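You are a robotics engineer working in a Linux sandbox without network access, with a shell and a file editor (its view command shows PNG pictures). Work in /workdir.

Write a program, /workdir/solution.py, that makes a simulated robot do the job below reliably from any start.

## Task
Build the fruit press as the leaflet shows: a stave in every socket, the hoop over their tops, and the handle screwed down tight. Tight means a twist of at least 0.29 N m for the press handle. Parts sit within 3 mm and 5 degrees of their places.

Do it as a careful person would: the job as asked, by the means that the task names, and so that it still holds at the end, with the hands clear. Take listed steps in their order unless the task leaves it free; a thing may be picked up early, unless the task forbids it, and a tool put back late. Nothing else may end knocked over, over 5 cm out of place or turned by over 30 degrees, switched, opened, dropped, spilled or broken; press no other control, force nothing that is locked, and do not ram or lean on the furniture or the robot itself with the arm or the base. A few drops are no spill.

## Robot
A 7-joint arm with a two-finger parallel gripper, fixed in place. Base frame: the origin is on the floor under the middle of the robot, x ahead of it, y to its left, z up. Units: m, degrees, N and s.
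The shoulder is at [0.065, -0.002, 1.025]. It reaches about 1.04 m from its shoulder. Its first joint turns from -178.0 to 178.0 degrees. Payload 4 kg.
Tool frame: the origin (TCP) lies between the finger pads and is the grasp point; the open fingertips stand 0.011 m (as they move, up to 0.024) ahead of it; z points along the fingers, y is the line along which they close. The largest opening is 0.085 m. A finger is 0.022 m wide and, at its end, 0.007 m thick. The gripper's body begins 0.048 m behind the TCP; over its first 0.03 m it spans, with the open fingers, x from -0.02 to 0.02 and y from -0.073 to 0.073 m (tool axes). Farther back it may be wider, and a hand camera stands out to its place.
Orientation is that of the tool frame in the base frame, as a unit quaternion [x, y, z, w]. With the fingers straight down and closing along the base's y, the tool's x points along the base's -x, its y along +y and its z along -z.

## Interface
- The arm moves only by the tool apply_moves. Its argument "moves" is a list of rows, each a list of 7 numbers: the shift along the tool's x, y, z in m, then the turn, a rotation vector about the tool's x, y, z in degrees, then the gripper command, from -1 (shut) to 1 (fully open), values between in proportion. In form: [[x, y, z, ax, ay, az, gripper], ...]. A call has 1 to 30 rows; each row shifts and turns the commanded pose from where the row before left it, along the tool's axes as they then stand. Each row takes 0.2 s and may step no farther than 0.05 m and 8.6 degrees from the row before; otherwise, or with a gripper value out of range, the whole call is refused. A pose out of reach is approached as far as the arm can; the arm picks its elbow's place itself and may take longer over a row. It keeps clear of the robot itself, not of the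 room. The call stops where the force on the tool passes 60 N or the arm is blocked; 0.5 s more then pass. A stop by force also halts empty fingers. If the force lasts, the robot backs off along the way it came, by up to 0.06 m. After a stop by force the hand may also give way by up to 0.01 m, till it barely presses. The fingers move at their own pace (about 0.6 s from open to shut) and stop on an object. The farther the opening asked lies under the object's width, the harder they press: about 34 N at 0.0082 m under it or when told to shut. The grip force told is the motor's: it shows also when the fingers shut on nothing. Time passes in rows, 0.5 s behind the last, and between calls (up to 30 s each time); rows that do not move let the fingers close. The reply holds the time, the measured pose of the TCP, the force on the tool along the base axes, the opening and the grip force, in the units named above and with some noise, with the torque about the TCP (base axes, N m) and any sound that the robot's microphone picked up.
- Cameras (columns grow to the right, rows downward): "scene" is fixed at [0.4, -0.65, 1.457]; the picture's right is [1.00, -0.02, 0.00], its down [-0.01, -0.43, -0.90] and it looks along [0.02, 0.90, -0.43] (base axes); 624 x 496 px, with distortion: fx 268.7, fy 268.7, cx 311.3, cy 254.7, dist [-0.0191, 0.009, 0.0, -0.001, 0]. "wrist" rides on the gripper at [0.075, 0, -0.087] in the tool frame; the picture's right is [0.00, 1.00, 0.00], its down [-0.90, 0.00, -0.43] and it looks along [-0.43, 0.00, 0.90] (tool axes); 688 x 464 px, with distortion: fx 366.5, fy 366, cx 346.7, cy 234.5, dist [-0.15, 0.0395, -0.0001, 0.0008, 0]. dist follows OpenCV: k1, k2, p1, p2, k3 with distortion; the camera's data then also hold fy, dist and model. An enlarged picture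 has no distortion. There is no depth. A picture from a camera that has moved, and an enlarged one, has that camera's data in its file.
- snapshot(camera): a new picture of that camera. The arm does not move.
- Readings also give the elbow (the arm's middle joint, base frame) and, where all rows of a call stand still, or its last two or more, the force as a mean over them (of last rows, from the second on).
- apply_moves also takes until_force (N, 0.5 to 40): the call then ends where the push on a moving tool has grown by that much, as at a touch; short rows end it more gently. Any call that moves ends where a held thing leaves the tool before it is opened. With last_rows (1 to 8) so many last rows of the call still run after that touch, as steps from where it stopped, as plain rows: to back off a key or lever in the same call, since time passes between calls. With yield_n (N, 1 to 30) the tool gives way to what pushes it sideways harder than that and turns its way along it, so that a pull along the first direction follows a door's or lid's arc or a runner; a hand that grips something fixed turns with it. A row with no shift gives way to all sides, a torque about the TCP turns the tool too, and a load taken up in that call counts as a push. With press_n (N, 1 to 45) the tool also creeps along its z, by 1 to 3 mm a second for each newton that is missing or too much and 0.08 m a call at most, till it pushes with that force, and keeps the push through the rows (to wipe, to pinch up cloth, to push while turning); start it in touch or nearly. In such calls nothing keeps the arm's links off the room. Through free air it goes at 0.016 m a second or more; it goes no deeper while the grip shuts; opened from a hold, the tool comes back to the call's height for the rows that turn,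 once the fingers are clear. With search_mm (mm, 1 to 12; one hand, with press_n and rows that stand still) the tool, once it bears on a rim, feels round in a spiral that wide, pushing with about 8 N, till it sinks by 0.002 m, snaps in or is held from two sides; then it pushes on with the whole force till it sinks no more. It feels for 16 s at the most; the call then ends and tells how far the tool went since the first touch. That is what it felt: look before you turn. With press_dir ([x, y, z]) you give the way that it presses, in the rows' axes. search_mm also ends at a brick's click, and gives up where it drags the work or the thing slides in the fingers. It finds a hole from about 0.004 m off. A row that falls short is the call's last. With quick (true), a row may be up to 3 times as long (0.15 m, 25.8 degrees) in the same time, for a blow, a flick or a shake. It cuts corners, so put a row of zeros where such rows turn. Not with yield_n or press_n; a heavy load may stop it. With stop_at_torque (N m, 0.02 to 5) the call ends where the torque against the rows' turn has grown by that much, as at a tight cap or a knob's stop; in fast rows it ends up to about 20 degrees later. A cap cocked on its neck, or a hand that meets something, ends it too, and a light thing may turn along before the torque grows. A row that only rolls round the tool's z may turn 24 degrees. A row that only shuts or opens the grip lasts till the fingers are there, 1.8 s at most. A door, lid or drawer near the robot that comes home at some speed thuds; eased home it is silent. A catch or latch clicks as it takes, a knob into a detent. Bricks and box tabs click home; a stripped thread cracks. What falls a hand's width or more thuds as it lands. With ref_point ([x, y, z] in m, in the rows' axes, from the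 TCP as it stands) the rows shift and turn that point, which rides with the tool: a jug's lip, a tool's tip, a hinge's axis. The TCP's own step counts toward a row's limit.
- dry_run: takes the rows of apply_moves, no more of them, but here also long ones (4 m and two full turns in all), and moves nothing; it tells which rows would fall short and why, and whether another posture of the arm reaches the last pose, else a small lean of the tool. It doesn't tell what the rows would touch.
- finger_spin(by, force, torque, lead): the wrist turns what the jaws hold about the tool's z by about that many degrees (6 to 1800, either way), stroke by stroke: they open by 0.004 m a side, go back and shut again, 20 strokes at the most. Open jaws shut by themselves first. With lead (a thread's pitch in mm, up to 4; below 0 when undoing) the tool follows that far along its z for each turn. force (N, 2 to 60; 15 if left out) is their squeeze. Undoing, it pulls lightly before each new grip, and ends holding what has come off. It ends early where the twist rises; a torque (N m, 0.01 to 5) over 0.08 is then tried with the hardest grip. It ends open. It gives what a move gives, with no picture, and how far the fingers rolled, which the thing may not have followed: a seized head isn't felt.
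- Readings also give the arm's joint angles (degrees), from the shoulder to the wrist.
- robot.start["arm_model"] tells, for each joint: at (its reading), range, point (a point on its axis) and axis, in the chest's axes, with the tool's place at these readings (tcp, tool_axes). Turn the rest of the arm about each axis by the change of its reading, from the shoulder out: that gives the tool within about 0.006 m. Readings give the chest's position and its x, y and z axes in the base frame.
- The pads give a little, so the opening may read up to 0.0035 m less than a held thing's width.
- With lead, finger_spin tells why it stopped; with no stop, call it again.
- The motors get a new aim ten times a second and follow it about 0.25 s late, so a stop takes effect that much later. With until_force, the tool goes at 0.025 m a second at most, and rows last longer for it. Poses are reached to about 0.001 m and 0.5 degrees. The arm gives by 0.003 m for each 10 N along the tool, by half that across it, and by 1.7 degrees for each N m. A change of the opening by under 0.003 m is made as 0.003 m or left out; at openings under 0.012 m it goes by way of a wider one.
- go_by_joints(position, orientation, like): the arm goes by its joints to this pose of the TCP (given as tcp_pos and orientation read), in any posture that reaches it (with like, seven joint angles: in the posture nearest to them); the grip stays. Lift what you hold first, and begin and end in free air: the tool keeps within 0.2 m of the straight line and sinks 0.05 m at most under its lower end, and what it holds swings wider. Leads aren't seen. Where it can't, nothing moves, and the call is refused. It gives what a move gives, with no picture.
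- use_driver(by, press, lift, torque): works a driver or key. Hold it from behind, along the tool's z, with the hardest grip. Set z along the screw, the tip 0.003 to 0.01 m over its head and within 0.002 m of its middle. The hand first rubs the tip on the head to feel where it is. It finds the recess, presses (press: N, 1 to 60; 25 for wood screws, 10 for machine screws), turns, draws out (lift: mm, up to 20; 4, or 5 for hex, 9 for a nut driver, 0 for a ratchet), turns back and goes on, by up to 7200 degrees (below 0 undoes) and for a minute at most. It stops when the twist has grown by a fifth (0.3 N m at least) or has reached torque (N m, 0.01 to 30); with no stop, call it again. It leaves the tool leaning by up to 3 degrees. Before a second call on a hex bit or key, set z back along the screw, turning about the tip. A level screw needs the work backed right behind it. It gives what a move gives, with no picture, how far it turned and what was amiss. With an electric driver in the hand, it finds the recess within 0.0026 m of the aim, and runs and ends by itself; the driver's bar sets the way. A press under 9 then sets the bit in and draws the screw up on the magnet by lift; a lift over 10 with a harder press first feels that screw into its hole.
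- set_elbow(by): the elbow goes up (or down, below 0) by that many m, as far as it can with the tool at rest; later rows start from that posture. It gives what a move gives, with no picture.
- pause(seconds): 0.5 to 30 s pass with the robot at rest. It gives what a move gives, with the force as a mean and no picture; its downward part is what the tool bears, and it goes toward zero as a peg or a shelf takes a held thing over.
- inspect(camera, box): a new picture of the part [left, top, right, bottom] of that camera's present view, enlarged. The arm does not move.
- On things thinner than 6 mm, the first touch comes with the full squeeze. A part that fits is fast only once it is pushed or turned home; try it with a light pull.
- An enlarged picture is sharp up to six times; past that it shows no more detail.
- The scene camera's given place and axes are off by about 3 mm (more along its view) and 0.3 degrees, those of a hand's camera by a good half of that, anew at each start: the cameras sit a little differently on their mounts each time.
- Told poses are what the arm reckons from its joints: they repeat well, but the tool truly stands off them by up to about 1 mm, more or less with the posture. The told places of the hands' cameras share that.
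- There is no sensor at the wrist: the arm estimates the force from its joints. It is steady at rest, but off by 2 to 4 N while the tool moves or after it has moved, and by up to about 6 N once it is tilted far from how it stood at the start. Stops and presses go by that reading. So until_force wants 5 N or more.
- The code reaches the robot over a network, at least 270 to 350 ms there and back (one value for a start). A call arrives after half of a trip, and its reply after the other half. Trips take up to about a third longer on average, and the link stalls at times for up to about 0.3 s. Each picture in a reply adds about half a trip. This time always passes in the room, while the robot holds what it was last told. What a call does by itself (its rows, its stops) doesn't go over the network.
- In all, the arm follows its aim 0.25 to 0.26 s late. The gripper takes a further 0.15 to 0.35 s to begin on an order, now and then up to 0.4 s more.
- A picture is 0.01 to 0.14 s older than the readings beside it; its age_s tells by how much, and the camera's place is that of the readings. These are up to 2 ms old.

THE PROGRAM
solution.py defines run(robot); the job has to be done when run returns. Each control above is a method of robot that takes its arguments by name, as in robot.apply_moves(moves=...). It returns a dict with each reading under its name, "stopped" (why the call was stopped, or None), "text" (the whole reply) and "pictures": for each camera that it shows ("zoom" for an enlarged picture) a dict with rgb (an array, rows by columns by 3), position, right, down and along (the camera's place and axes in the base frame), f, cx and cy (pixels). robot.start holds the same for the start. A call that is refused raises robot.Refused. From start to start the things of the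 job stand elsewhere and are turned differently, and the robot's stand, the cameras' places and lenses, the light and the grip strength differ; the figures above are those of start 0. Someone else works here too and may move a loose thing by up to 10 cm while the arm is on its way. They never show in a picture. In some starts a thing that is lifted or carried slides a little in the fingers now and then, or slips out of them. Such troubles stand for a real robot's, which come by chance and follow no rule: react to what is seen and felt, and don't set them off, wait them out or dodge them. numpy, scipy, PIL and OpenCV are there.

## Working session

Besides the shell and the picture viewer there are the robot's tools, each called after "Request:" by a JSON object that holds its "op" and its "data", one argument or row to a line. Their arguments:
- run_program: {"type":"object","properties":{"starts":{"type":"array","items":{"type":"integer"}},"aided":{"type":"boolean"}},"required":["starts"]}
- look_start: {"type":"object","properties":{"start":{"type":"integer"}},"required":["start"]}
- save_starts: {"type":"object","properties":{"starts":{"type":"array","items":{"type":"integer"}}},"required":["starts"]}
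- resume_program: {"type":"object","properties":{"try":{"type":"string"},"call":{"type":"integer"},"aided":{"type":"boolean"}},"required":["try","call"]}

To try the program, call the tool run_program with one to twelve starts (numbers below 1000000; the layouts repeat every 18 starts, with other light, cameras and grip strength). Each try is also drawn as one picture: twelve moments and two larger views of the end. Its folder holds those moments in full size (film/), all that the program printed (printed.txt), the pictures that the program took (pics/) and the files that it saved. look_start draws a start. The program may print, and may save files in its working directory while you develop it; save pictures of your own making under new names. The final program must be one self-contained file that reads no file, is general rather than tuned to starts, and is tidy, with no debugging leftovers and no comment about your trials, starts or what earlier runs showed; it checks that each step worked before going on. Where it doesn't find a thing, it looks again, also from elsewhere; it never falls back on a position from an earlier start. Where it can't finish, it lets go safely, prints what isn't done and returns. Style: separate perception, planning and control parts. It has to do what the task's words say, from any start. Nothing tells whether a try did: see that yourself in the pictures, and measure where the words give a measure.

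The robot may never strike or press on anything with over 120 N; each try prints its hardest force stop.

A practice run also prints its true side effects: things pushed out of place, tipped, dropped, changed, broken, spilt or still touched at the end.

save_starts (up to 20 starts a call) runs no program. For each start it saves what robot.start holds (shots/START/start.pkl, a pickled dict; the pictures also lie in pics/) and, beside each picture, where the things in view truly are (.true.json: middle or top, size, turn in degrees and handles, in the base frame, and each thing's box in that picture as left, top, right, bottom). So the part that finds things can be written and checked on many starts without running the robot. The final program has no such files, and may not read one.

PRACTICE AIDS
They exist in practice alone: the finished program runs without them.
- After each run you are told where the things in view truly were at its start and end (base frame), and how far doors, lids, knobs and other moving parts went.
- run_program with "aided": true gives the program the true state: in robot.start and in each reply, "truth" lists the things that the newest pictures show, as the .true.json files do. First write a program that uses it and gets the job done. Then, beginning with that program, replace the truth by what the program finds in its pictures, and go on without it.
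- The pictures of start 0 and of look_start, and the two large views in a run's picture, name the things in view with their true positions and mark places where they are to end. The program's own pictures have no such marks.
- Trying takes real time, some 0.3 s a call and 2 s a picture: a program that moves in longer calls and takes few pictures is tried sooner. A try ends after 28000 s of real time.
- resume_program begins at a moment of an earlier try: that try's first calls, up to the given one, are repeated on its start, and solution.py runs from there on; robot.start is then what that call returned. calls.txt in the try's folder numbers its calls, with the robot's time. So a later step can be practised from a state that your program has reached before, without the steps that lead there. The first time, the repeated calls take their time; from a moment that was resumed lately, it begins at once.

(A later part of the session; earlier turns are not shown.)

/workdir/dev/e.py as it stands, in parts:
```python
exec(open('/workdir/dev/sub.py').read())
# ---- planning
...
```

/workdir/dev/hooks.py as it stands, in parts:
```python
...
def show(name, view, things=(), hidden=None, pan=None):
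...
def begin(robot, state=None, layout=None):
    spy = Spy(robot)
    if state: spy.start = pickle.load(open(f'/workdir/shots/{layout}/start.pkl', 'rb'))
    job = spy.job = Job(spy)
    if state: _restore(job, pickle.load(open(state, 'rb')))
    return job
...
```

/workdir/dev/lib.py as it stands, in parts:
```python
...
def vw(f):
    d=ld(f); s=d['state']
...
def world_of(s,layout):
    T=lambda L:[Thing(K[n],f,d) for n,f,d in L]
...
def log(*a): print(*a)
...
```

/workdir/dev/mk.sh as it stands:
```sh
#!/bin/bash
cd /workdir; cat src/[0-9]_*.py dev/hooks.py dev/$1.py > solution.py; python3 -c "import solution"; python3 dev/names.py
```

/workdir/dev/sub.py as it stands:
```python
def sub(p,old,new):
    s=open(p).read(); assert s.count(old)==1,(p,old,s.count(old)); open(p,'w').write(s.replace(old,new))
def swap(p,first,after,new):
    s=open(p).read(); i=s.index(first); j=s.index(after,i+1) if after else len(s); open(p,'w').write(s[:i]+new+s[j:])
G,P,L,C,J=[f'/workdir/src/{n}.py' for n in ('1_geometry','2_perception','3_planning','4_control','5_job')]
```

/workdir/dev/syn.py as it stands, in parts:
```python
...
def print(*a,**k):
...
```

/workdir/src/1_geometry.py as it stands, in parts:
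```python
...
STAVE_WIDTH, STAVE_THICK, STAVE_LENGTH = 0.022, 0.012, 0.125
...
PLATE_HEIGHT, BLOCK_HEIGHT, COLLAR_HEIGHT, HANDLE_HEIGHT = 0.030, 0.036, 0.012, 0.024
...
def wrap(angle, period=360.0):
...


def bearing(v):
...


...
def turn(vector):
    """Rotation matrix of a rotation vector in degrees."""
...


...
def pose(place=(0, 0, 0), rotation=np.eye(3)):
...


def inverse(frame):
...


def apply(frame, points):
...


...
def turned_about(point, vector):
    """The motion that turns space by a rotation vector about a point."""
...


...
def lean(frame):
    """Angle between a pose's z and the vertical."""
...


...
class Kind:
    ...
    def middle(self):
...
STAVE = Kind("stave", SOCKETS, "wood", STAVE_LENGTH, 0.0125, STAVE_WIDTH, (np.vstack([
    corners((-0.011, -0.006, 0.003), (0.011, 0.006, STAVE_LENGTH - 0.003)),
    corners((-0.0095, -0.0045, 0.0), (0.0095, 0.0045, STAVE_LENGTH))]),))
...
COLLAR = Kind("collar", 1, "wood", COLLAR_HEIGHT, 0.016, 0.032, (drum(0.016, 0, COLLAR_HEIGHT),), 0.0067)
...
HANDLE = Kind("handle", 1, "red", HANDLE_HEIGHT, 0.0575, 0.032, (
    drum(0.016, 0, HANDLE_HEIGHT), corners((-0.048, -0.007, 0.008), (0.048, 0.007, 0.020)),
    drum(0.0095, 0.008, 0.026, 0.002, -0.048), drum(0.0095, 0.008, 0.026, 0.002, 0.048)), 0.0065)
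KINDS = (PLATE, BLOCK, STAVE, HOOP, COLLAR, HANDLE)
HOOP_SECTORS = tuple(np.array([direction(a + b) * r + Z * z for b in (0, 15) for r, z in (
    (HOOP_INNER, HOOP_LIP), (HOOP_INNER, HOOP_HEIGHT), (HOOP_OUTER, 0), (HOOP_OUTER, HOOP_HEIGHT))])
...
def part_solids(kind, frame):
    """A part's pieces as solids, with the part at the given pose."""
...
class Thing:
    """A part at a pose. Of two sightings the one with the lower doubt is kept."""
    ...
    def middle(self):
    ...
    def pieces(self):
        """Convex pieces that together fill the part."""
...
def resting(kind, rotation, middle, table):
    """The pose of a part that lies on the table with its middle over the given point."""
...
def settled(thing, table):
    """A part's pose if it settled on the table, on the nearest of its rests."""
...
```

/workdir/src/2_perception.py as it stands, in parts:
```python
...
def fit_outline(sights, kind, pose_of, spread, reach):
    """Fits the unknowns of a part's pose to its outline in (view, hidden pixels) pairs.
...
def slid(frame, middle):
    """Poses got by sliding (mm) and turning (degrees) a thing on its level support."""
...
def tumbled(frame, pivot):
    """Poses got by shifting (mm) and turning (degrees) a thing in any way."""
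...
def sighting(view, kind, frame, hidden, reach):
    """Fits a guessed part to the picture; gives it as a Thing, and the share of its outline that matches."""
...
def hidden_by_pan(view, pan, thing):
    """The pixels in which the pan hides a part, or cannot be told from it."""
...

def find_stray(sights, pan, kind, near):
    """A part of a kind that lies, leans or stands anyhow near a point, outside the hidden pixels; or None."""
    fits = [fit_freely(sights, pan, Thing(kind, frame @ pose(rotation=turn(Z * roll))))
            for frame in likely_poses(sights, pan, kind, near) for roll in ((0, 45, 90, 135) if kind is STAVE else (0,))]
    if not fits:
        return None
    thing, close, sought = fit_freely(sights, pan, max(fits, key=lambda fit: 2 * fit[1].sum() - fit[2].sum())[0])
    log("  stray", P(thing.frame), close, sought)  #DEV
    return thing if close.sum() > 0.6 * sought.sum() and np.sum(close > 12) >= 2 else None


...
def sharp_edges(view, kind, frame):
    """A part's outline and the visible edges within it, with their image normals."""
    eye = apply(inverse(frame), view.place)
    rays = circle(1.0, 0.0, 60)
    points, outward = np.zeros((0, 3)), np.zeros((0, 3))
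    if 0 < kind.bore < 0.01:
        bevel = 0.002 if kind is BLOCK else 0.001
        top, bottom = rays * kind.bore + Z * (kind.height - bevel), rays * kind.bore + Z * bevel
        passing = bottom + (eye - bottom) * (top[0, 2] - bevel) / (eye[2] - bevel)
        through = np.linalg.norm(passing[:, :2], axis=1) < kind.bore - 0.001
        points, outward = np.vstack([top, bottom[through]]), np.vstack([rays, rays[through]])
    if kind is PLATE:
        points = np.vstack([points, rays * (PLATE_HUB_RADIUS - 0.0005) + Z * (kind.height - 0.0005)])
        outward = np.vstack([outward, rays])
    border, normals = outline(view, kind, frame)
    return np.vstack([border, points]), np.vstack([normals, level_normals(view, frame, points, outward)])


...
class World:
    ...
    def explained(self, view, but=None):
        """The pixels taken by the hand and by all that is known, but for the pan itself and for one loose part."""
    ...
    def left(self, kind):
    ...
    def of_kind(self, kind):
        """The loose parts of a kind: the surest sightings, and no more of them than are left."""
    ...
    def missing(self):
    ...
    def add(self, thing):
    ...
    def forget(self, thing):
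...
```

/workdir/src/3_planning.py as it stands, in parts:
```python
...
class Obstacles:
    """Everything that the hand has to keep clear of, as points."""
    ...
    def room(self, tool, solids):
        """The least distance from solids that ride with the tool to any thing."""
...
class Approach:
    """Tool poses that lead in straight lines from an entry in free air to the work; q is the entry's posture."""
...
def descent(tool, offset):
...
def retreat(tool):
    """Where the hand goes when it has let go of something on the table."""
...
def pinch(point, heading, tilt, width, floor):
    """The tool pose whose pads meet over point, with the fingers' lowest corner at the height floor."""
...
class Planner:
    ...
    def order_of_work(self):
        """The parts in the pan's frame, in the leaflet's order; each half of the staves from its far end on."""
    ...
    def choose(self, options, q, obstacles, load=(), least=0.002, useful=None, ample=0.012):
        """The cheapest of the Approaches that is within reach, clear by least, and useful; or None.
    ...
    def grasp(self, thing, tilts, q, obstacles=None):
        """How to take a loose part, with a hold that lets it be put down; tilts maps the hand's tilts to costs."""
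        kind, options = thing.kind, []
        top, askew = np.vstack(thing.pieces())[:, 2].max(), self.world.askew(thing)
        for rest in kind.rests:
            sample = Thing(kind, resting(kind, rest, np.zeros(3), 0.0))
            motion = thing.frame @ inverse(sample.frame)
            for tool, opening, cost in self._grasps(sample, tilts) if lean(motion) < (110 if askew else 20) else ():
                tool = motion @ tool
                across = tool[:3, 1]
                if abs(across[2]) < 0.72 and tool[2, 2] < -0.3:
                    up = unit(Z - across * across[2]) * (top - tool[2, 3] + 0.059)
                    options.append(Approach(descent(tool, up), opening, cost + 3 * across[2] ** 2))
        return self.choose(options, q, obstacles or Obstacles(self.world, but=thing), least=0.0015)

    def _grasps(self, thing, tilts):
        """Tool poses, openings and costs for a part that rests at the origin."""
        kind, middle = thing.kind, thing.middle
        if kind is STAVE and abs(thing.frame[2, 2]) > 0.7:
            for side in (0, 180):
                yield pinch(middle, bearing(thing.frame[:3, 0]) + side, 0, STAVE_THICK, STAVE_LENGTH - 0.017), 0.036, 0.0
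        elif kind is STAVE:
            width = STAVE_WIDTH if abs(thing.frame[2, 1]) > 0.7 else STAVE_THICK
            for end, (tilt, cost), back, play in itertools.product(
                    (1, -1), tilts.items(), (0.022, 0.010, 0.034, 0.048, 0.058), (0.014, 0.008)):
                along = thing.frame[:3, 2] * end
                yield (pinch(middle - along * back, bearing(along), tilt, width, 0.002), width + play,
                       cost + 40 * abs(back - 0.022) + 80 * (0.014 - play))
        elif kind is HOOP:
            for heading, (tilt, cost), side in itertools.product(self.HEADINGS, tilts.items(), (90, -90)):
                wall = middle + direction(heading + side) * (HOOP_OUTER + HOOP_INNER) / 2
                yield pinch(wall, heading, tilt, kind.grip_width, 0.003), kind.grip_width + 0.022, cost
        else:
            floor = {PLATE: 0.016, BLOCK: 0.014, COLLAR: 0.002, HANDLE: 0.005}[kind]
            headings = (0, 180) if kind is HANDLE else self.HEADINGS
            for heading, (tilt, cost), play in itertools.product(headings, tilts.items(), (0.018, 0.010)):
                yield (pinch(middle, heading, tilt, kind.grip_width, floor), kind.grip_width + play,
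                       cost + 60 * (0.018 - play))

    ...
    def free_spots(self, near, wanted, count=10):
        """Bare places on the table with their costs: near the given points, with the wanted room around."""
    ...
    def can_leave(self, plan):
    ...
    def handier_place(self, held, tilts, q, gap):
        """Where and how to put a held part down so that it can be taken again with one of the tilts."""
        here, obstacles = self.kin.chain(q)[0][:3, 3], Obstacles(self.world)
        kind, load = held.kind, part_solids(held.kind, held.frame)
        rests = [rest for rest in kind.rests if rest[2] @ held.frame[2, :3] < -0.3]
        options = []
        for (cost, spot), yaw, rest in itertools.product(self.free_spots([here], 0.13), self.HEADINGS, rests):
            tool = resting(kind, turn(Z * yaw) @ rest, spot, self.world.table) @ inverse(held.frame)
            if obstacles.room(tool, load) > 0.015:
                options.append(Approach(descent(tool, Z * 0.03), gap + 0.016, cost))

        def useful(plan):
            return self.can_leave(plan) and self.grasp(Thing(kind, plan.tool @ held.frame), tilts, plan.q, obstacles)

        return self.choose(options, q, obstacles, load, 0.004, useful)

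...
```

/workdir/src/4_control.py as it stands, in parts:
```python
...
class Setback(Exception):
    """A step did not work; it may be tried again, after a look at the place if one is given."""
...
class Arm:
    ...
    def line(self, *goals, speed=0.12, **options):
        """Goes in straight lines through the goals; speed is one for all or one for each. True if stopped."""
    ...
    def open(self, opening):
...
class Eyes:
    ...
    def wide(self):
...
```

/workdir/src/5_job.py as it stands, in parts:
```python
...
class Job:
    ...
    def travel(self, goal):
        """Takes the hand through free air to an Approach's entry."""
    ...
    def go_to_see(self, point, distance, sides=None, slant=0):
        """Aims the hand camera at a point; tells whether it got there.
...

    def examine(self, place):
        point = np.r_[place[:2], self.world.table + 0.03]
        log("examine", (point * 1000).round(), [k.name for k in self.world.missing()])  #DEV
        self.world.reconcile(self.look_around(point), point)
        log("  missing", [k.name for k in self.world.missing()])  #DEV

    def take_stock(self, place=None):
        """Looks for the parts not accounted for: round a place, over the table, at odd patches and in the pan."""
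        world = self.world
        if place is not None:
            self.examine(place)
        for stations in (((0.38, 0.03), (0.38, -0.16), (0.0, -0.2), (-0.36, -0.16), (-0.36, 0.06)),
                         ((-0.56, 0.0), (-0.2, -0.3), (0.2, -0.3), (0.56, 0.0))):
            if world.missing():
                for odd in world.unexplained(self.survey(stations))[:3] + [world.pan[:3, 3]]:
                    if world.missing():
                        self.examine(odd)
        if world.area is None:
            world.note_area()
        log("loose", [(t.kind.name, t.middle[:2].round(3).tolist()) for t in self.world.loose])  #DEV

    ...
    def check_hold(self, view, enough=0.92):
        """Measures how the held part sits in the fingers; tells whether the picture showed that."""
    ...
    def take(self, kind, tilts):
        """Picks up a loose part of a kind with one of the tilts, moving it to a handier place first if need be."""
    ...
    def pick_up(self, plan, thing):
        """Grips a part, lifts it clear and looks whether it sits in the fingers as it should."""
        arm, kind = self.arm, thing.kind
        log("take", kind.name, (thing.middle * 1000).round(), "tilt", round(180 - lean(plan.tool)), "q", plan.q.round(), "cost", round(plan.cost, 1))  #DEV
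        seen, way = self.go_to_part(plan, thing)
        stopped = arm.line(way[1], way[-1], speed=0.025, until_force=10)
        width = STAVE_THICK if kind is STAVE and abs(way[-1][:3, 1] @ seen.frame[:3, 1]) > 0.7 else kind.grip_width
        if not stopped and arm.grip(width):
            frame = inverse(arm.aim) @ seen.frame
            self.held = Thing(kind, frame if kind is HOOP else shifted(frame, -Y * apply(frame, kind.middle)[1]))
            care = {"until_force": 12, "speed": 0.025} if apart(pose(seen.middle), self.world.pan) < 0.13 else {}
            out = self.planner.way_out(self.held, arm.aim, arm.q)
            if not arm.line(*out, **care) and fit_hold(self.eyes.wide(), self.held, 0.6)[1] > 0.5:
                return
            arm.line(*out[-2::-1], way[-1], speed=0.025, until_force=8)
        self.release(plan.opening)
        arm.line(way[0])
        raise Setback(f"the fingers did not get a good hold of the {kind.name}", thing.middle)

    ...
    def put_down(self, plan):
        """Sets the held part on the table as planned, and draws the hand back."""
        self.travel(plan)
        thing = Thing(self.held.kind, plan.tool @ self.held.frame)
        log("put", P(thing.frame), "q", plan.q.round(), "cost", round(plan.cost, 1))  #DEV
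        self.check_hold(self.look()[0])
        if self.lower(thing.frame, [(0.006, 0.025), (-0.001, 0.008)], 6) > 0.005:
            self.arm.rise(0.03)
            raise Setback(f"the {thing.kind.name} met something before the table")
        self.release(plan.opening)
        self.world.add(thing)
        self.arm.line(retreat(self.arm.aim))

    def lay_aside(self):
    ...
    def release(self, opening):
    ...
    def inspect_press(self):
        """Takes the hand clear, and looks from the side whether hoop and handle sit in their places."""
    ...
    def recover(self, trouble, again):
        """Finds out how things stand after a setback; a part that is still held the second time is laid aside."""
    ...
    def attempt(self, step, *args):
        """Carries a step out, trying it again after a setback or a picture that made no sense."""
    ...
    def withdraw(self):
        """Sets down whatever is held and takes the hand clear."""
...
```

```bash
cd /workdir; cat > dev/t.py <<'E'
exec(open('/workdir/dev/lib.py').read())
import re,os
def test(run,lay,ns):
    vs=[vw(f'{run}/{n:04d}.pkl') for n in ns]; s=vs[-1][1]; views=[v for v,_ in vs]
    w,pl=world_of(s,lay)
    if not w.of_kind(HANDLE): return
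    old=w.of_kind(HANDLE)[0]
    sights=[(v,w.explained(v,old)|hidden_by_pan(v,w.pan,old)) for v in views]
    out=[]
    for roll in (0,90,180,270):
        f,c,so=fit_outline(sights,HANDLE,tumbled(old.frame@turned_about(HANDLE.middle,X*roll),old.middle),(10,)*6,0.006)
        if np.sum(so>15)<2: return
        out.append(f"{lean(f):4.0f} z{apply(f,HANDLE.middle)[2]*1000:4.0f} {c.sum()/so.sum():.2f} {2*c.sum()-so.sum():4d}")
    print(run[14:],ns[0],np.sum(so>15),' | '.join(out),flush=True)
for run in sorted(glob.glob('/workdir/runs/03[18]_start*')):
    L=open(run+'/log.txt').read().split('\n'); k=0
    for i,l in enumerate(L):
        if '] examine' in l:
            a=int(l[1:].split()[0]); b=next(int(m[1:].split()[0]) for m in L[i:] if ']   missing' in m)
            ns=[n for n in range(a+1,b+1) if os.path.exists(f'{run}/{n:04d}_look.jpg')]
            if len(ns)>1 and (k<3 or a==696): test(run,int(run.split('start')[1])%18,ns); k+=1
E
python3 dev/t.py; grep -n "    def " src/4_control.py; sed -n '/    def line/,/    def roll/p' src/4_control.py
```

```text
031_start72 190 4    2 z 753 0.90  192 |   75 z 755 0.45  -25 |  174 z 758 0.65   71 |   99 z 756 0.62   59
031_start73 146 2    2 z 754 0.93   61 |   91 z 753 0.64   20 |  170 z 753 0.87   52 |   86 z 754 0.59   13
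031_start78 128 4    3 z 754 0.84  160 |  100 z 758 0.49   -7 |  172 z 762 0.71   97 |   88 z 756 0.48   -8
031_start79 111 4    3 z 753 0.88  156 |  102 z 761 0.51    6 |  174 z 762 0.79  120 |  100 z 757 0.54   17
031_start79 378 2    2 z 753 0.94   84 |   86 z 757 0.57   13 |  179 z 761 0.81   57 |   91 z 757 0.44  -13
031_start80 72 4    8 z 752 0.81   96 |   89 z 750 0.47  -10 |  169 z 760 0.69   60 |   86 z 755 0.59   28
031_start80 163 3    6 z 754 0.86   98 |   95 z 756 0.45  -14 |  173 z 758 0.64   39 |   88 z 755 0.55   15
031_start81 81 4    2 z 752 0.96  220 |   67 z 754 0.47  -12 |  167 z 757 0.53   13 |   92 z 755 0.79  134
031_start81 509 4    4 z 752 0.90  106 |   92 z 754 0.64   37 |  174 z 755 0.63   37 |   85 z 752 0.38  -34
031_start83 266 3    4 z 752 0.86  118 |   95 z 754 0.59   31 |  171 z 756 0.74   78 |   92 z 752 0.51    3
031_start86 187 4    7 z 753 0.75   95 |   77 z 751 0.42  -32 |  166 z 757 0.51    3 |   94 z 756 0.64   55
031_start89 43 2    2 z 753 0.99  137 |   80 z 752 0.57   19 |  170 z 758 0.58   21 |   93 z 757 0.88  105
031_start89 61 3    3 z 751 0.97  151 |   80 z 752 0.49   -4 |  170 z 756 0.61   32 |   93 z 756 0.80   96
031_start89 171 4    4 z 755 0.82  209 |   87 z 757 0.40  -63 |  172 z 760 0.62   73 |  103 z 758 0.58   51
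038_start1016 456 2    2 z 754 0.87  107 |  102 z 758 0.52    7 |  177 z 762 0.73   70 |   91 z 757 0.46  -13
038_start1019 128 4    1 z 754 0.92  251 |   93 z 757 0.49   -5 |  175 z 759 0.73  137 |   89 z 757 0.62   74
038_start1019 267 3    2 z 753 0.97   94 |   95 z 756 0.66   32 |  173 z 758 0.76   49 |   80 z 758 0.54    7
038_start1019 496 4    2 z 754 0.93  265 |   86 z 756 0.52   11 |  178 z 760 0.75  150 |   96 z 758 0.47  -16
038_start1023 177 4    1 z 757 0.90  242 |   98 z 761 0.53   18 |  178 z 763 0.72  131 |   90 z 760 0.51    6
038_start1047 142 2    3 z 755 0.99   87 |   87 z 759 0.72   41 |  176 z 759 0.55    9 |   83 z 758 0.46   -8
038_start1047 526 4    0 z 755 0.87  169 |   89 z 757 0.47  -13 |  175 z 763 0.71   96 |   97 z 760 0.48  -10
038_start1058 310 3    6 z 754 0.90  118 |   93 z 756 0.45  -14 |  174 z 759 0.66   43 |   91 z 756 0.57   21
038_start1069 43 4    1 z 754 0.80  131 |   92 z 758 0.40  -44 |  173 z 765 0.76  112 |   98 z 756 0.50   -2
038_start1069 131 4    3 z 754 0.85  162 |   88 z 757 0.39  -54 |  174 z 761 0.77  126 |  100 z 757 0.56   27
038_start1069 152 4    2 z 753 0.89  161 |   82 z 756 0.41  -38 |  174 z 761 0.76  110 |  101 z 757 0.57   29
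038_start1071 120 2    3 z 752 0.94   94 |   84 z 757 0.49   -3 |  174 z 756 0.53    7 |   90 z 757 0.86   74
038_start1071 159 2    3 z 752 0.94   85 |   84 z 756 0.45  -10 |  174 z 755 0.51    2 |   89 z 756 0.85   68
038_start1101 112 4    1 z 754 0.85  135 |   98 z 756 0.71   83 |  173 z 758 0.59   36 |   82 z 756 0.44  -25
038_start1101 148 4    4 z 754 0.80  167 |   91 z 756 0.47  -15 |  173 z 760 0.68   98 |   84 z 758 0.55   29
038_start1101 165 4    2 z 755 0.88  171 |   82 z 757 0.45  -21 |  177 z 760 0.77  116 |   95 z 758 0.60   48
038_start1101 700 4    6 z 752 0.77  161 |   87 z 757 0.56   35 |  175 z 757 0.86  210 |   90 z 757 0.52   15
038_start1114 524 4    1 z 756 0.92  248 |   93 z 762 0.49   -5 |  178 z 765 0.84  195 |   88 z 761 0.54   21
8:    def __init__(self, what, place=None):
21:    def __init__(self, robot):
29:    def tool(self):
33:    def q(self):
37:    def gap(self):
41:    def _note(self, reply, path):
52:    def _run(self, targets, **options):
66:    def line(self, *goals, speed=0.12, **options):
76:    def rise(self, by, speed=0.12, **options):
79:    def hold_still(self, rows, **options):
82:    def roll(self, angle, step, advance=0.0, axis=np.eye(4), **options):
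88:    def by_joints(self, tool, q):
94:    def feel_in(self, force):
98:    def wipe(self, stroke, force):
103:    def _press(self, targets, force, **options):
107:    def open(self, opening):
115:    def grip(self, width):
130:    def __init__(self, robot, arm):
136:    def _view(self, picture):
142:    def wide(self):
145:    def enlarged(self, wide, points):
149:    def scene(self):
    def line(self, *goals, speed=0.12, **options):
        """Goes in straight lines through the goals; speed is one for all or one for each. True if stopped."""
        targets = []
        for start, goal, pace in zip((self.aim,) + goals, goals, np.broadcast_to(speed, len(goals))):
            step = inverse(start) @ goal
            count = max(np.linalg.norm(step[:3, 3]) / (pace * self.ROW_TIME),
                        np.linalg.norm(turn_vector(step[:3, :3])) / self.ROW_TURN, 1)
            targets += between(start, goal, int(np.ceil(count)))
        return self._run(targets, **options)

    def rise(self, by, speed=0.12, **options):
        return self.line(shifted(self.aim, Z * by), speed=speed, **options)

    def hold_still(self, rows, **options):
        return self._run([self.aim] * rows, **options)

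    def roll(self, angle, step, advance=0.0, axis=np.eye(4), **options):
```

```bash
cd /workdir; python3 - <<'E'
s=open('dev/t.py').read()
s=s.replace("""    for roll in (0,90,180,270):
        f,c,so=fit_outline(sights,HANDLE,tumbled(old.frame@turned_about(HANDLE.middle,X*roll),old.middle),(10,)*6,0.006)""","""    for roll,t in ((0,0),(180,0),(90,7.8),(90,-7.8),(270,7.8),(270,-7.8)):
        f,c,so=fit_outline(sights,HANDLE,slid(resting(HANDLE,turn(Z*bearing(old.frame[:3,0]))@turn(X*roll)@turn(Z*t),old.middle,w.table),old.middle),(10,)*3,0.006)""")
s=s.replace("""f"{lean(f):4.0f} z{apply(f,HANDLE.middle)[2]*1000:4.0f} {c.sum()/so.sum():.2f} {2*c.sum()-so.sum():4d}\"""","""f"{c.sum()/so.sum():.2f}\"""").replace("' | '","' '")
open('dev/t.py','w').write(s)
E
python3 dev/t.py
```

```text
031_start72 190 4 0.89 0.58 0.37 0.37 0.52 0.45
031_start73 146 2 0.87 0.48 0.54 0.44 0.42 0.52
031_start78 128 4 0.81 0.55 0.50 0.45 0.38 0.42
031_start79 111 4 0.85 0.62 0.31 0.34 0.47 0.34
031_start79 378 2 0.94 0.67 0.38 0.35 0.45 0.49
031_start80 72 4 0.70 0.59 0.40 0.40 0.56 0.43
031_start80 163 3 0.82 0.49 0.34 0.36 0.50 0.43
031_start81 81 4 0.95 0.41 0.42 0.39 0.74 0.68
031_start81 509 4 0.93 0.59 0.44 0.57 0.38 0.34
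031_start83 266 3 0.82 0.68 0.56 0.54 0.51 0.49
031_start86 187 4 0.68 0.43 0.36 0.40 0.61 0.47
031_start89 43 2 0.99 0.51 0.50 0.49 0.72 0.83
031_start89 61 3 0.95 0.51 0.40 0.46 0.64 0.74
031_start89 171 4 0.73 0.50 0.40 0.41 0.46 0.47
038_start1016 456 2 0.91 0.57 0.29 0.42 0.39 0.36
038_start1019 128 4 0.89 0.53 0.42 0.43 0.50 0.53
038_start1019 267 3 0.96 0.62 0.57 0.56 0.52 0.34
038_start1019 496 4 0.81 0.59 0.37 0.44 0.35 0.32
038_start1023 177 4 0.67 0.42 0.42 0.42 0.43 0.44
038_start1047 142 2 0.93 0.48 0.65 0.56 0.44 0.46
038_start1047 526 4 0.80 0.49 0.31 0.46 0.37 0.34
038_start1058 310 3 0.86 0.50 0.47 0.43 0.50 0.56
038_start1069 43 4 0.78 0.63 0.39 0.43 0.41 0.43
038_start1069 131 4 0.84 0.57 0.29 0.38 0.45 0.34
038_start1069 152 4 0.85 0.60 0.36 0.34 0.44 0.35
038_start1071 120 2 0.94 0.51 0.45 0.44 0.80 0.82
038_start1071 159 2 0.93 0.51 0.41 0.42 0.80 0.82
038_start1101 112 4 0.87 0.50 0.50 0.65 0.41 0.40
038_start1101 148 4 0.75 0.54 0.38 0.42 0.48 0.45
038_start1101 165 4 0.71 0.53 0.33 0.40 0.52 0.40
038_start1101 700 4 0.76 0.70 0.48 0.52 0.45 0.48
038_start1114 524 4 0.76 0.53 0.45 0.48 0.48 0.48
```

```bash
cd /workdir; cat > dev/ed.py <<'E'
exec(open('/workdir/dev/sub.py').read())
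sub(G,"""HOOP_SECTORS = tuple(""","""# The ways in which the handle can lie, and those from which it drops onto its foot when it is let go.
HANDLE_LIES = [turn(X * roll) @ turn(Z * tip) for roll, tip in ((0, 0), (180, 0), (90, 8), (90, -8), (270, 8), (270, -8))]
HANDLE_LEANS = [turn(side * way) for way in (38 * X, 65 * Y) for side in (-1, 1)]
HOOP_SECTORS = tuple(""")
sub(P,"    if 0 < kind.bore < 0.01:\n","    if 0 < kind.bore < 0.01 and eye[2] > kind.height:\n")
sub(P,"""def find_stray(sights""","""def lie_of_handle(view, handle, hidden, table):
    \"\"\"The loose handle as a close picture shows it: on its foot, on its back or on its side.\"\"\"
    heading = turn(Z * bearing(handle.frame[:3, 0]))
    fits = [sighting(view, HANDLE, resting(HANDLE, heading @ lie, handle.middle, table), hidden, 0.008) for lie in HANDLE_LIES]
    log("  lies", np.array([fit[1] for fit in fits]), round(lean(handle.frame)), round(sighting(view, HANDLE, handle.frame, hidden, 0.004)[1], 2))  #DEV
    if askew(handle, table):
        fits.append((handle, sighting(view, HANDLE, handle.frame, hidden, 0.004)[1] - 0.1))
    seen, share = max(fits, key=lambda fit: fit[1])
    return Thing(HANDLE, seen.frame, 0.1) if share > 0.55 else handle


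def find_stray(sights""")
sub(L,"""        top, askew = np.vstack(thing.pieces())[:, 2].max(), self.world.askew(thing)
""","""        if kind is HANDLE and lean(thing.frame) > 70:
            return self.righting_grasp(thing, q, obstacles or Obstacles(self.world, but=thing))
        top, askew = np.vstack(thing.pieces())[:, 2].max(), self.world.askew(thing)
""")
sub(L,"""    def _grasps(self""","""    def righting_grasp(self, handle, q, obstacles):
        \"\"\"How to take the hub of a handle that lies on its back or side, so that it can be leant toward its foot.\"\"\"
        tilt, width, rise = (-45, HANDLE.grip_width, -0.011) if lean(handle.frame) > 135 else (0, HANDLE_HEIGHT, 0.004)
        tools = [pinch(handle.middle, bearing(handle.frame[:3, 0]) + side, tilt, width, handle.middle[2] + rise)
                 for side in (0, 180)]
        return self.choose([Approach(descent(tool, Z * 0.05), width + 0.02, 0.0) for tool in tools], q, obstacles)

    def _grasps(self""")
swap(L,"        rests = [rest for rest in kind.rests if rest[2]","        return self.choose(options, q, obstacles, load, 0.004","""        rests = ([rest for rest in kind.rests if rest[2] @ held.frame[2, :3] < -0.3]
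                 or [rest for rest in HANDLE_LEANS if rest[2] @ held.frame[2, :3] < -0.25 and kind is HANDLE])
        options = []
        for (cost, spot), yaw, rest in itertools.product(self.free_spots([here], 0.13), self.HEADINGS, rests):
            tool = resting(kind, turn(Z * yaw) @ rest, spot, table) @ inverse(held.frame)
            if obstacles.room(tool, load) > 0.015:
                options.append(Approach(descent(tool, Z * 0.03), gap + (0.016 if abs(tool[2, 1]) < 0.5 else 0.005), cost))

        def useful(plan):
            lying = Thing(kind, settled(Thing(kind, plan.tool @ held.frame), table))
            return self.can_leave(plan) and self.grasp(lying, tilts, plan.q, obstacles)

""")
sub(L,"""        kind, load = held.kind, part_solids(held.kind, held.frame)
        rests""","""        kind, load, table = held.kind, part_solids(held.kind, held.frame), self.world.table
        rests""")
sub(J,"""        self.world.add(thing)
        self.arm.line(retreat(self.arm.aim))
""","""        if self.world.askew(thing):
            self.arm.line(self.arm.aim @ pose(-Z * 0.06), speed=0.04)
            self.examine(thing.middle)
        else:
            self.world.add(thing)
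            self.arm.line(retreat(self.arm.aim))
""")
sub(J,"""        width = STAVE_THICK if kind is STAVE and abs(way[-1][:3, 1] @ seen.frame[:3, 1]) > 0.7 else kind.grip_width
""","""        sizes = (kind.grip_width, STAVE_THICK if kind is STAVE else kind.grip_width, kind.height)
        width = sizes[np.argmax(abs(way[-1][:3, 1] @ seen.frame[:3, :3]))]
""")
sub(J,"""        log("  missing", [k.name for k in self.world.missing()])  #DEV
""","""        log("  missing", [k.name for k in self.world.missing()])  #DEV
        if not self.world.left(COLLAR):
            self.look_at_handle()

    def look_at_handle(self):
        \"\"\"Looks from close by and across its bar which way up the loose handle lies.\"\"\"
        world = self.world
        for handle in world.of_kind(HANDLE):
            across = wrap(bearing(handle.frame[:3, 0]) + 90 - bearing(handle.middle - self.kin.shoulder), 180)
            if self.go_to_see(handle.middle, 0.24, wrap(across + np.array([0, 30, -30, 180, 150, -150, 60, -60])), 45):
                view = self.eyes.wide()
                hidden = world.explained(view, handle) | hidden_by_pan(view, world.pan, handle)
                world.forget(handle)
                world.add(lie_of_handle(view, handle, hidden, world.table))
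                show("lie", view, world.of_kind(HANDLE), hidden)  #DEV
""")
sub(J,"""    def examine(self, place):
""","""    def examine(self, place):
        \"\"\"Brings what is known of the parts round a place up to date.\"\"\"
""")
E
python3 dev/ed.py
cat > dev/x3.py <<'E'
LIMIT=99
def run(robot):
    job=begin(robot,'/workdir/runs/038_start1101/state_setback694.pkl',3)
    job.arm.held_width=None
    job.recover(Setback('x'),False)
    rng=np.random.default_rng(SEED)
    w,arm=job.world,job.arm
    for i in range(ROUNDS):
        log('ROUND',i)
        def step():
            if job.held is None: job.take(HANDLE,{0:0.0})
        job.attempt(step)
        job.check_hold(job.eyes.wide())
        spot=job.planner.free_spots([],0.2)[0][1]
        for _ in range(200):
            R=turn(Z*rng.uniform(0,360))@turn(X*rng.choice([-75,75]))@turn(Y*rng.uniform(-15,15))
            tool=pose(spot+Z*rng.uniform(0.06,0.15),R)@inverse(job.held.frame)
            plan=job.planner.choose([Approach([tool],0.085,0.0)],arm.q,Obstacles(w),least=0.02)
            if plan and plan.cost<3: break
        try: job.travel(plan)
        except Setback: pass
        job.release(0.085); arm.line(arm.aim@pose(-Z*0.06),speed=0.24)
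        job.take_stock(spot)
    job.attempt(job.install,w.due); job.attempt(job.screw_handle); arm.rise(0.06); job.inspect_press()
SEED=1; ROUNDS=3
E
bash dev/mk.sh x3
```

```text
(no output)
```

Request:
{"op": "resume_program", "data": {
  "try": "038_start1101",
  "call": 694
}}

```text
start 1101: the program crashed; ended at 4718 s after 1093 calls; force stops 0; side effects: fp handle on the floor; picture: runs/039_start1101/film.png
truly, at the start (base frame, m): fruit press pan middle [0.631, 0.01, 0.843], turned -88.0 degrees; pressing plate middle [0.585, -0.184, 0.755], turned 95.0 degrees; pressing block middle [0.468, -0.395, 0.758], turned 59.0 degrees; pressing block middle [0.43, -0.149, 0.758], turned 144.0 degrees; pressing block middle [0.438, -0.234, 0.758], turned 143.0 degrees; thrust collar middle [0.435, -0.317, 0.746], turned 11.0 degrees; oak stave middle [0.49, 0.174, 0.746], turned -117.0 degrees; oak stave middle [0.475, 0.238, 0.746], turned -90.0 degrees; oak stave middle [0.493, 0.287, 0.746], turned -88.0 degrees; oak stave middle [0.483, 0.343, 0.746], turned -82.0 degrees; oak stave middle [0.478, 0.402, 0.746], turned -87.0 degrees; oak stave middle [0.464, 0.474, 0.746], turned -95.0 degrees; oak stave middle [0.687, 0.163, 0.746], turned -74.0 degrees; oak stave middle [0.639, 0.243, 0.746], turned -96.0 degrees; oak stave middle [0.641, 0.295, 0.746], turned -98.0 degrees; oak stave middle [0.638, 0.344, 0.746], turned -92.0 degrees
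truly, at the end (base frame, m): fruit press pan middle [0.631, 0.01, 0.843], turned -88.0 degrees; pressing plate middle [0.643, 0.01, 0.795], turned 113.0 degrees; pressing block middle [0.644, 0.011, 0.9], turned 110.0 degrees; pressing block middle [0.642, 0.011, 0.864], turned 124.0 degrees; pressing block middle [0.643, 0.011, 0.828], turned 138.0 degrees; thrust collar middle [0.642, 0.011, 0.924], turned 57.0 degrees; oak stave middle [0.661, -0.051, 0.842], turned -163.0 degrees; oak stave middle [0.705, -0.004, 0.842], turned 77.0 degrees; oak stave middle [0.704, 0.029, 0.842], turned 107.0 degrees; oak stave middle [0.412, 0.256, 0.746], turned -114.0 degrees; oak stave middle [0.58, 0.025, 0.842], turned 77.0 degrees; oak stave middle [0.398, 0.427, 0.746], turned -77.0 degrees; oak stave middle [0.561, 0.167, 0.751], turned 50.0 degrees; oak stave middle [0.689, -0.033, 0.842], turned 47.0 degrees; oak stave middle [0.628, -0.051, 0.842], turned -13.0 degrees; oak stave middle [0.599, -0.036, 0.842], turned -43.0 degrees
Setback: no handle can be taken.
Setback: no handle can be taken.
Setback: no handle can be taken.
Setback: no handle can be taken.
Setback: no handle can be taken.
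Setback: no handle can be taken.
Setback: no handle can be taken.
Setback: no handle can be taken.
Setback: no handle can be taken.
Setback: no handle can be taken.
Setback: no handle can be taken.
Setback: no handle can be taken.
Traceback (most recent call last):
  File "solution.py", line 2567, in run
    job.attempt(step)
    ~~~~~~~~~~~^^^^^^
  File "solution.py", line 2458, in attempt
    raise troubles[-1]
  File "solution.py", line 2450, in attempt
    step(*args)
    ~~~~^^^^^^^
  File "solution.py", line 2566, in step
    if job.held is None: job.take(HANDLE,{0:0.0})
                         ~~~~~~~~^^^^^^^^^^^^^^^^
  File "solution.py", line 2106, in take
    raise Setback(f"no {kind.name} can be taken", next((t.middle for t in self.world.of_kind(kind)), None))
<run_path>.Setback: no handle can be taken
```

```bash
cd /workdir; head -8 runs/039_start1101/log.txt | cut -c1-150; cat > dev/ed.py <<'E'
exec(open('/workdir/dev/sub.py').read())
sub(J,"        if not self.world.left(COLLAR):\n","        if self.world.due is not None and self.world.due.kind is HANDLE:\n")
E
python3 dev/ed.py
cat > dev/x3.py <<'E'
LIMIT=99
def run(robot):
    job=begin(robot)
    job.attempt(job.study_pan); job.attempt(job.take_stock)
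    w,arm=job.world,job.arm
    w.due=job.planner.order_of_work()[-1]
    rng=np.random.default_rng(int(w.pan[0,3]*1e6))
    for i in range(ROUNDS+1):
        log('ROUND',i); tr=None
        for k in range(3):
            try:
                if tr: job.recover(tr,k==2)
                if job.held is None: job.take(HANDLE,{0:0.0})
                break
            except Setback as e: tr=e; log('SETBACK',e); print(i,e)
        else: return
        job.check_hold(job.eyes.wide())
        if i==ROUNDS: break
        spot=job.planner.free_spots([],0.2)[0][1]
        for _ in range(300):
            R=turn(Z*rng.uniform(0,360))@turn(X*rng.choice([-75,75]))@turn(Y*rng.uniform(-15,15))
            tool=pose(spot+Z*rng.uniform(0.05,0.10),R)@inverse(job.held.frame)
            plan=job.planner.choose([Approach([tool],0.085,0.0)],arm.q,Obstacles(w),least=0.02)
            if plan and plan.cost<3: break
        try: job.travel(plan)
        except Setback as e: log('SETBACK',e)
        job.release(0.085); arm.line(arm.aim@pose(-Z*0.06),speed=0.1)
        job.take_stock(spot)
    job.withdraw()
ROUNDS=4
E
bash dev/mk.sh x3
```

```text
[4 1500s] examine [460. -55. 770.] ['handle']
[6 1505s]    ! apply_moves heard: thud, thud, thud
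[14 1528s]     seat [-0.24 -0.33 -0.27  0.33 -0.65  0.36] 117
[14 1528s]     seat [-0.03  0.2   0.15 -0.17  0.25 -0.26] 23
[14 1528s]     seat [-0.2   0.37 -0.49 -0.36 -0.59 -0.41] 150
[14 1528s]     seat [-0.07 -0.01 -0.03  0.02 -0.18  0.03] 19
[14 1528s]   missing ['handle']
[24 1552s] examine [553. 225. 770.] ['handle']
```

Request:
{"op": "run_program", "data": {
  "starts": [0,3,7]
}}

```text
start 0: the program ran to its end; ended at 628 s after 211 calls; force stops 0; side effects: fp handle on the floor; picture: runs/040_start0/film.png
truly, at the start (base frame, m): fruit press pan middle [0.612, 0.333, 0.843], turned 48.0 degrees; pressing plate middle [0.769, 0.22, 0.755], turned -46.0 degrees; pressing block middle [0.586, 0.124, 0.758], turned 15.0 degrees; pressing block middle [0.646, 0.038, 0.758], turned 32.0 degrees; pressing block middle [0.684, 0.168, 0.758], turned 115.0 degrees; thrust collar middle [0.378, 0.278, 0.746], turned -49.0 degrees; oak stave middle [0.418, 0.396, 0.746], turned -48.0 degrees; oak stave middle [0.331, 0.376, 0.746], turned -43.0 degrees; oak stave middle [0.282, 0.477, 0.746], turned -50.0 degrees; oak stave middle [0.216, 0.479, 0.746], turned -41.0 degrees; oak stave middle [0.214, 0.55, 0.746], turned -39.0 degrees; oak stave middle [0.168, 0.69, 0.746], turned -57.0 degrees; oak stave middle [0.507, 0.541, 0.746], turned -27.0 degrees; oak stave middle [0.422, 0.556, 0.746], turned -48.0 degrees; oak stave middle [0.399, 0.606, 0.746], turned -49.0 degrees; oak stave middle [0.352, 0.62, 0.746], turned -44.0 degrees
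truly, at the end (base frame, m): fruit press pan middle [0.612, 0.333, 0.843], turned 48.0 degrees; pressing plate middle [0.769, 0.22, 0.755], turned -46.0 degrees; pressing block middle [0.586, 0.124, 0.758], turned 15.0 degrees; pressing block middle [0.646, 0.038, 0.758], turned 32.0 degrees; pressing block middle [0.684, 0.168, 0.758], turned 115.0 degrees; thrust collar middle [0.378, 0.278, 0.746], turned -49.0 degrees; oak stave middle [0.418, 0.396, 0.746], turned -48.0 degrees; oak stave middle [0.331, 0.376, 0.746], turned -43.0 degrees; oak stave middle [0.282, 0.477, 0.746], turned -50.0 degrees; oak stave middle [0.216, 0.479, 0.746], turned -41.0 degrees; oak stave middle [0.214, 0.55, 0.746], turned -39.0 degrees; oak stave middle [0.168, 0.69, 0.746], turned -57.0 degrees; oak stave middle [0.507, 0.541, 0.746], turned -27.0 degrees; oak stave middle [0.422, 0.556, 0.746], turned -48.0 degrees; oak stave middle [0.399, 0.606, 0.746], turned -49.0 degrees; oak stave middle [0.352, 0.62, 0.746], turned -44.0 degrees
1 no handle can be taken
1 no handle can be taken
1 no handle can be taken

start 3: the program ran to its end; ended at 291 s after 105 calls; force stops 0; side effects: none; picture: runs/040_start3/film.png
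truly, at the start (base frame, m): fruit press pan middle [0.631, 0.01, 0.843], turned -88.0 degrees; pressing plate middle [0.585, -0.183, 0.755], turned 95.0 degrees; pressing block middle [0.468, -0.395, 0.758], turned 59.0 degrees; pressing block middle [0.43, -0.149, 0.758], turned 144.0 degrees; pressing block middle [0.438, -0.234, 0.758], turned 143.0 degrees; thrust collar middle [0.435, -0.317, 0.746], turned 12.0 degrees; oak stave middle [0.49, 0.174, 0.746], turned -117.0 degrees; oak stave middle [0.475, 0.238, 0.746], turned -90.0 degrees; oak stave middle [0.493, 0.287, 0.746], turned -88.0 degrees; oak stave middle [0.483, 0.343, 0.746], turned -82.0 degrees; oak stave middle [0.478, 0.403, 0.746], turned -87.0 degrees; oak stave middle [0.464, 0.474, 0.746], turned -94.0 degrees; oak stave middle [0.687, 0.163, 0.746], turned -74.0 degrees; oak stave middle [0.639, 0.243, 0.746], turned -96.0 degrees; oak stave middle [0.64, 0.295, 0.746], turned -98.0 degrees; oak stave middle [0.638, 0.344, 0.746], turned -92.0 degrees
truly, at the end (base frame, m): fruit press pan middle [0.631, 0.01, 0.843], turned -88.0 degrees; pressing plate middle [0.545, -0.133, 0.755], turned 95.0 degrees; pressing block middle [0.468, -0.395, 0.758], turned 59.0 degrees; pressing block middle [0.43, -0.149, 0.758], turned 144.0 degrees; pressing block middle [0.438, -0.234, 0.758], turned 143.0 degrees; thrust collar middle [0.435, -0.317, 0.746], turned 12.0 degrees; oak stave middle [0.49, 0.174, 0.746], turned -117.0 degrees; oak stave middle [0.475, 0.238, 0.746], turned -90.0 degrees; oak stave middle [0.493, 0.287, 0.746], turned -88.0 degrees; oak stave middle [0.483, 0.343, 0.746], turned -82.0 degrees; oak stave middle [0.478, 0.403, 0.746], turned -87.0 degrees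; oak stave middle [0.687, 0.163, 0.746], turned -74.0 degrees; oak stave middle [0.639, 0.243, 0.746], turned -96.0 degrees; oak stave middle [0.64, 0.295, 0.746], turned -98.0 degrees; oak stave middle [0.638, 0.344, 0.746], turned -92.0 degrees; basket hoop middle [0.766, -0.338, 0.75], turned -64.0 degrees
0 a part slipped out of the fingers
1 the handle does not lie as it did
1 no handle can be taken
1 the handle does not lie as it did

start 7: the program ran to its end; ended at 816 s after 299 calls; force stops 0; side effects: fp handle on the floor; picture: runs/040_start7/film.png
truly, at the start (base frame, m): fruit press pan middle [0.637, -0.049, 0.843], turned -89.0 degrees; pressing plate middle [0.603, -0.302, 0.755], turned -52.0 degrees; pressing block middle [0.436, -0.431, 0.758], turned -41.0 degrees; pressing block middle [0.444, -0.348, 0.758], turned -69.0 degrees; pressing block middle [0.407, -0.151, 0.758], turned 110.0 degrees; thrust collar middle [0.555, -0.194, 0.746], turned 170.0 degrees; oak stave middle [0.47, 0.092, 0.746], turned -98.0 degrees; oak stave middle [0.464, 0.146, 0.746], turned -87.0 degrees; oak stave middle [0.466, 0.191, 0.746], turned -87.0 degrees; oak stave middle [0.453, 0.234, 0.746], turned -92.0 degrees; oak stave middle [0.467, 0.283, 0.746], turned -96.0 degrees; oak stave middle [0.495, 0.348, 0.746], turned -98.0 degrees; oak stave middle [0.678, 0.082, 0.746], turned -91.0 degrees; oak stave middle [0.679, 0.132, 0.746], turned -92.0 degrees; oak stave middle [0.632, 0.191, 0.746], turned -101.0 degrees; oak stave middle [0.614, 0.247, 0.746], turned -94.0 degrees
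truly, at the end (base frame, m): fruit press pan middle [0.637, -0.049, 0.843], turned -89.0 degrees; pressing plate middle [0.603, -0.302, 0.755], turned -52.0 degrees; pressing block middle [0.436, -0.431, 0.758], turned -41.0 degrees; pressing block middle [0.444, -0.348, 0.758], turned -69.0 degrees; pressing block middle [0.448, -0.102, 0.758], turned 156.0 degrees; thrust collar middle [0.555, -0.194, 0.746], turned 170.0 degrees; oak stave middle [0.47, 0.092, 0.746], turned -98.0 degrees; oak stave middle [0.464, 0.146, 0.746], turned -87.0 degrees; oak stave middle [0.466, 0.191, 0.746], turned -87.0 degrees; oak stave middle [0.453, 0.234, 0.746], turned -92.0 degrees; oak stave middle [0.467, 0.283, 0.746], turned -96.0 degrees; oak stave middle [0.495, 0.348, 0.746], turned -98.0 degrees; oak stave middle [0.678, 0.082, 0.746], turned -91.0 degrees; oak stave middle [0.679, 0.132, 0.746], turned -92.0 degrees; oak stave middle [0.632, 0.191, 0.746], turned -101.0 degrees; oak stave middle [0.614, 0.247, 0.746], turned -94.0 degrees
1 no handle can be taken
1 no handle can be taken
1 no handle can be taken
```

```bash
cd /workdir; for s in 0 3 7; do echo == $s; sed -n '/ROUND 0/,$p' runs/040_start$s/log.txt | grep -v "seat\|loose\|check" | head -28 | cut -c1-150; done
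```

```text
== 0
[31 51s] ROUND 0
[31 51s] take handle [444. 213. 753.] tilt 0 q [ 29.  34.   0. 106.  -0.  41. -69.] cost 0.4
[34 56s]   seen [-1.03  0.21  0.  ] -0.2 0.82 0.9388228179802459
[39 64s]   hold [ 0.97 -0.87  0.1 ] [-0.01 -0.55  0.08] 0.89
[43 76s] examine [471. 194. 771.] ['handle']
[44 84s]    ! go_by_joints heard: thud, thud, thud, thud
[51 112s]   missing ['handle']
[61 135s] examine [603. 342. 771.] ['handle']
[69 162s]   missing ['handle']
[77 188s] examine [169. 397. 771.] ['handle']
[83 215s]   missing ['handle']
[83 215s] examine [603. 342. 771.] ['handle']
[91 244s]   missing ['handle']
[91 244s] ROUND 1
[101 264s] examine [603. 342. 771.] ['handle']
[109 291s]   missing ['handle']
[117 316s] examine [171. 397. 771.] ['handle']
[123 343s]   missing ['handle']
[123 343s] examine [603. 342. 771.] ['handle']
[131 372s]   missing ['handle']
[131 372s] SETBACK no handle can be taken
[141 392s] examine [603. 342. 771.] ['handle']
[149 418s]   missing ['handle']
[157 444s] examine [170. 396. 771.] ['handle']
[163 471s]   missing ['handle']
[163 471s] examine [603. 342. 771.] ['handle']
[171 500s]   missing ['handle']
[171 500s] SETBACK no handle can be taken
== 3
[31 56s] ROUND 0
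[31 56s] take handle [436. -63. 752.] tilt 0 q [-10.  29.   0. 117.  -0.  35.  32.] cost 0.7
[34 62s]   seen [ 0.58 -0.25  0.  ] 0.0 0.9 0.9454954494324573
[37 70s]    ! apply_moves stopped in row 2: the held thing left the tool; the commanded pose is now the measured one
[37 70s] SETBACK a part slipped out of the fingers
[39 74s] examine [437. -63. 770.] ['handle']
[49 106s]   missing []
[51 110s]   lies [0.89 0.48 0.62 0.55 0.43 0.42] 0 0.89
[51 110s] take handle [438. -65. 752.] tilt 0 q [ -10.   29.    0.  116.   -0.   35. -147.] cost 1.0
[55 117s]   seen [0.59 1.46 0.  ] -0.4 0.86 0.9533811475409836
[60 124s]   hold [ 0.71  0.08 -0.87] [ 0.02 -0.89  0.04] 0.94
[64 144s] examine [ 593. -331.  770.] ['handle']
[66 155s]    ! go_by_joints heard: thud
[73 180s]   missing []
[76 195s]   lies [0.49 0.52 0.51 0.45 0.41 0.52] 21 0.75
[76 195s] ROUND 1
[76 195s] drag handle [ 742. -312.  760.] [ 10. -39. -60.] tilt 15
[79 202s]   seen [ 0.88 -0.24  0.  ] -4.8 0.48 0.8647299137539719
[79 202s]   rivals [] 0.04
[79 202s] SETBACK the handle does not lie as it did
[79 202s] examine [ 742. -312.  770.] ['handle']
[89 232s]   missing []
[92 246s]   lies [0.46 0.47 0.54 0.46 0.4  0.48] 20 0.7
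[92 246s] SETBACK no handle can be taken
[92 246s] examine [ 741. -313.  770.] []
[100 271s]   missing []
[102 283s]   lies [0.49 0.64 0.49 0.39 0.4  0.42] 23 0.72
[102 283s] drag handle [ 746. -310.  754.] [-121.  -70.  -60.] tilt 15
== 7
[31 56s] ROUND 0
[31 56s] take handle [ 483. -103.  752.] tilt 0 q [-14.  34.   0. 106.  -0.  40. -82.] cost 0.7
[34 62s]   seen [-0.04  2.48  0.  ] 0.2 0.83 0.9340705634544497
[39 69s]   hold [ 0.77 -0.3   0.12] [ 0.01 -0.6   0.09] 0.87
[43 82s] examine [ 474. -246.  770.] ['handle']
[44 89s]    ! go_by_joints heard: thud
[53 120s]   missing ['handle']
[63 142s] examine [650. -50. 770.] ['handle']
[71 168s]   missing ['handle']
[79 193s] examine [ 310. -197.  770.] ['handle']
[91 237s]   missing ['handle']
[91 237s] examine [303.  43. 770.] ['handle']
[95 244s]   split [-43.5  18.5  -0.2  99.  -21.   93.2 147.9] [-121.55   16.46    0.    136.61  157.55  -96.86  -10.48]
[96 252s]   split [-83.5  17.5  -1.2 117.8  59.3  -1.5  77.9] [-121.55   16.46    0.    136.61  157.55  -96.86  -10.48]
[97 256s]   split [-100.7   17.     2.1  127.2  108.3  -50.5   34.2] [-121.55   16.46    0.    136.61  157.55  -96.86  -10.48]
[98 258s]   split [-108.8   16.4    4.2  132.2  132.7  -74.4   12.8] [-121.55   16.46    0.    136.61  157.55  -96.86  -10.48]
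[98 258s] refused [-121.55   16.46    0.    136.61  157.55  -96.86  -10.48]
[98 258s]   split [-108.8   16.4    4.2  132.2  132.7  -74.4   12.8] [-121.55   61.95    0.    138.47  151.89  -53.57    9.95]
[99 261s]   split [-113.8   39.2    4.3  135.6  141.7  -64.8   12.7] [-121.55   61.95    0.    138.47  151.89  -53.57    9.95]
[100 263s]   split [-116.4   50.6    4.5  137.3  146.   -60.    13.3] [-121.55   61.95    0.    138.47  151.89  -53.57    9.95]
[100 263s]   split [-116.4   50.6    4.5  137.3  146.   -60.    13.3] [-118.98   56.27    2.25  137.88  148.94  -56.78   11.63]
[100 263s] refused [-121.55   61.95    0.    138.47  151.89  -53.57    9.95]
[100 263s]   split [-116.4   50.6    4.5  137.3  146.   -60.    13.3] [-125.21   53.46    0.    132.14  159.43  -66.74    2.07]
[100 263s]   split [-116.4   50.6    4.5  137.3  146.   -60.    13.3] [-120.8    52.03    2.25  134.72  152.72  -63.37    7.68]
[101 265s]   split [-116.8   51.2    5.8  136.1  148.6  -62.7   12. ] [-120.8    52.03    2.25  134.72  152.72  -63.37    7.68]
[101 265s]   split [-116.8   51.2    5.8  136.1  148.6  -62.7   12. ] [-118.8    51.61    4.03  135.41  150.66  -63.04    9.84]
[101 265s] refused [-125.21   53.46    0.    132.14  159.43  -66.74    2.07]
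[104 281s]   missing ['handle']
```

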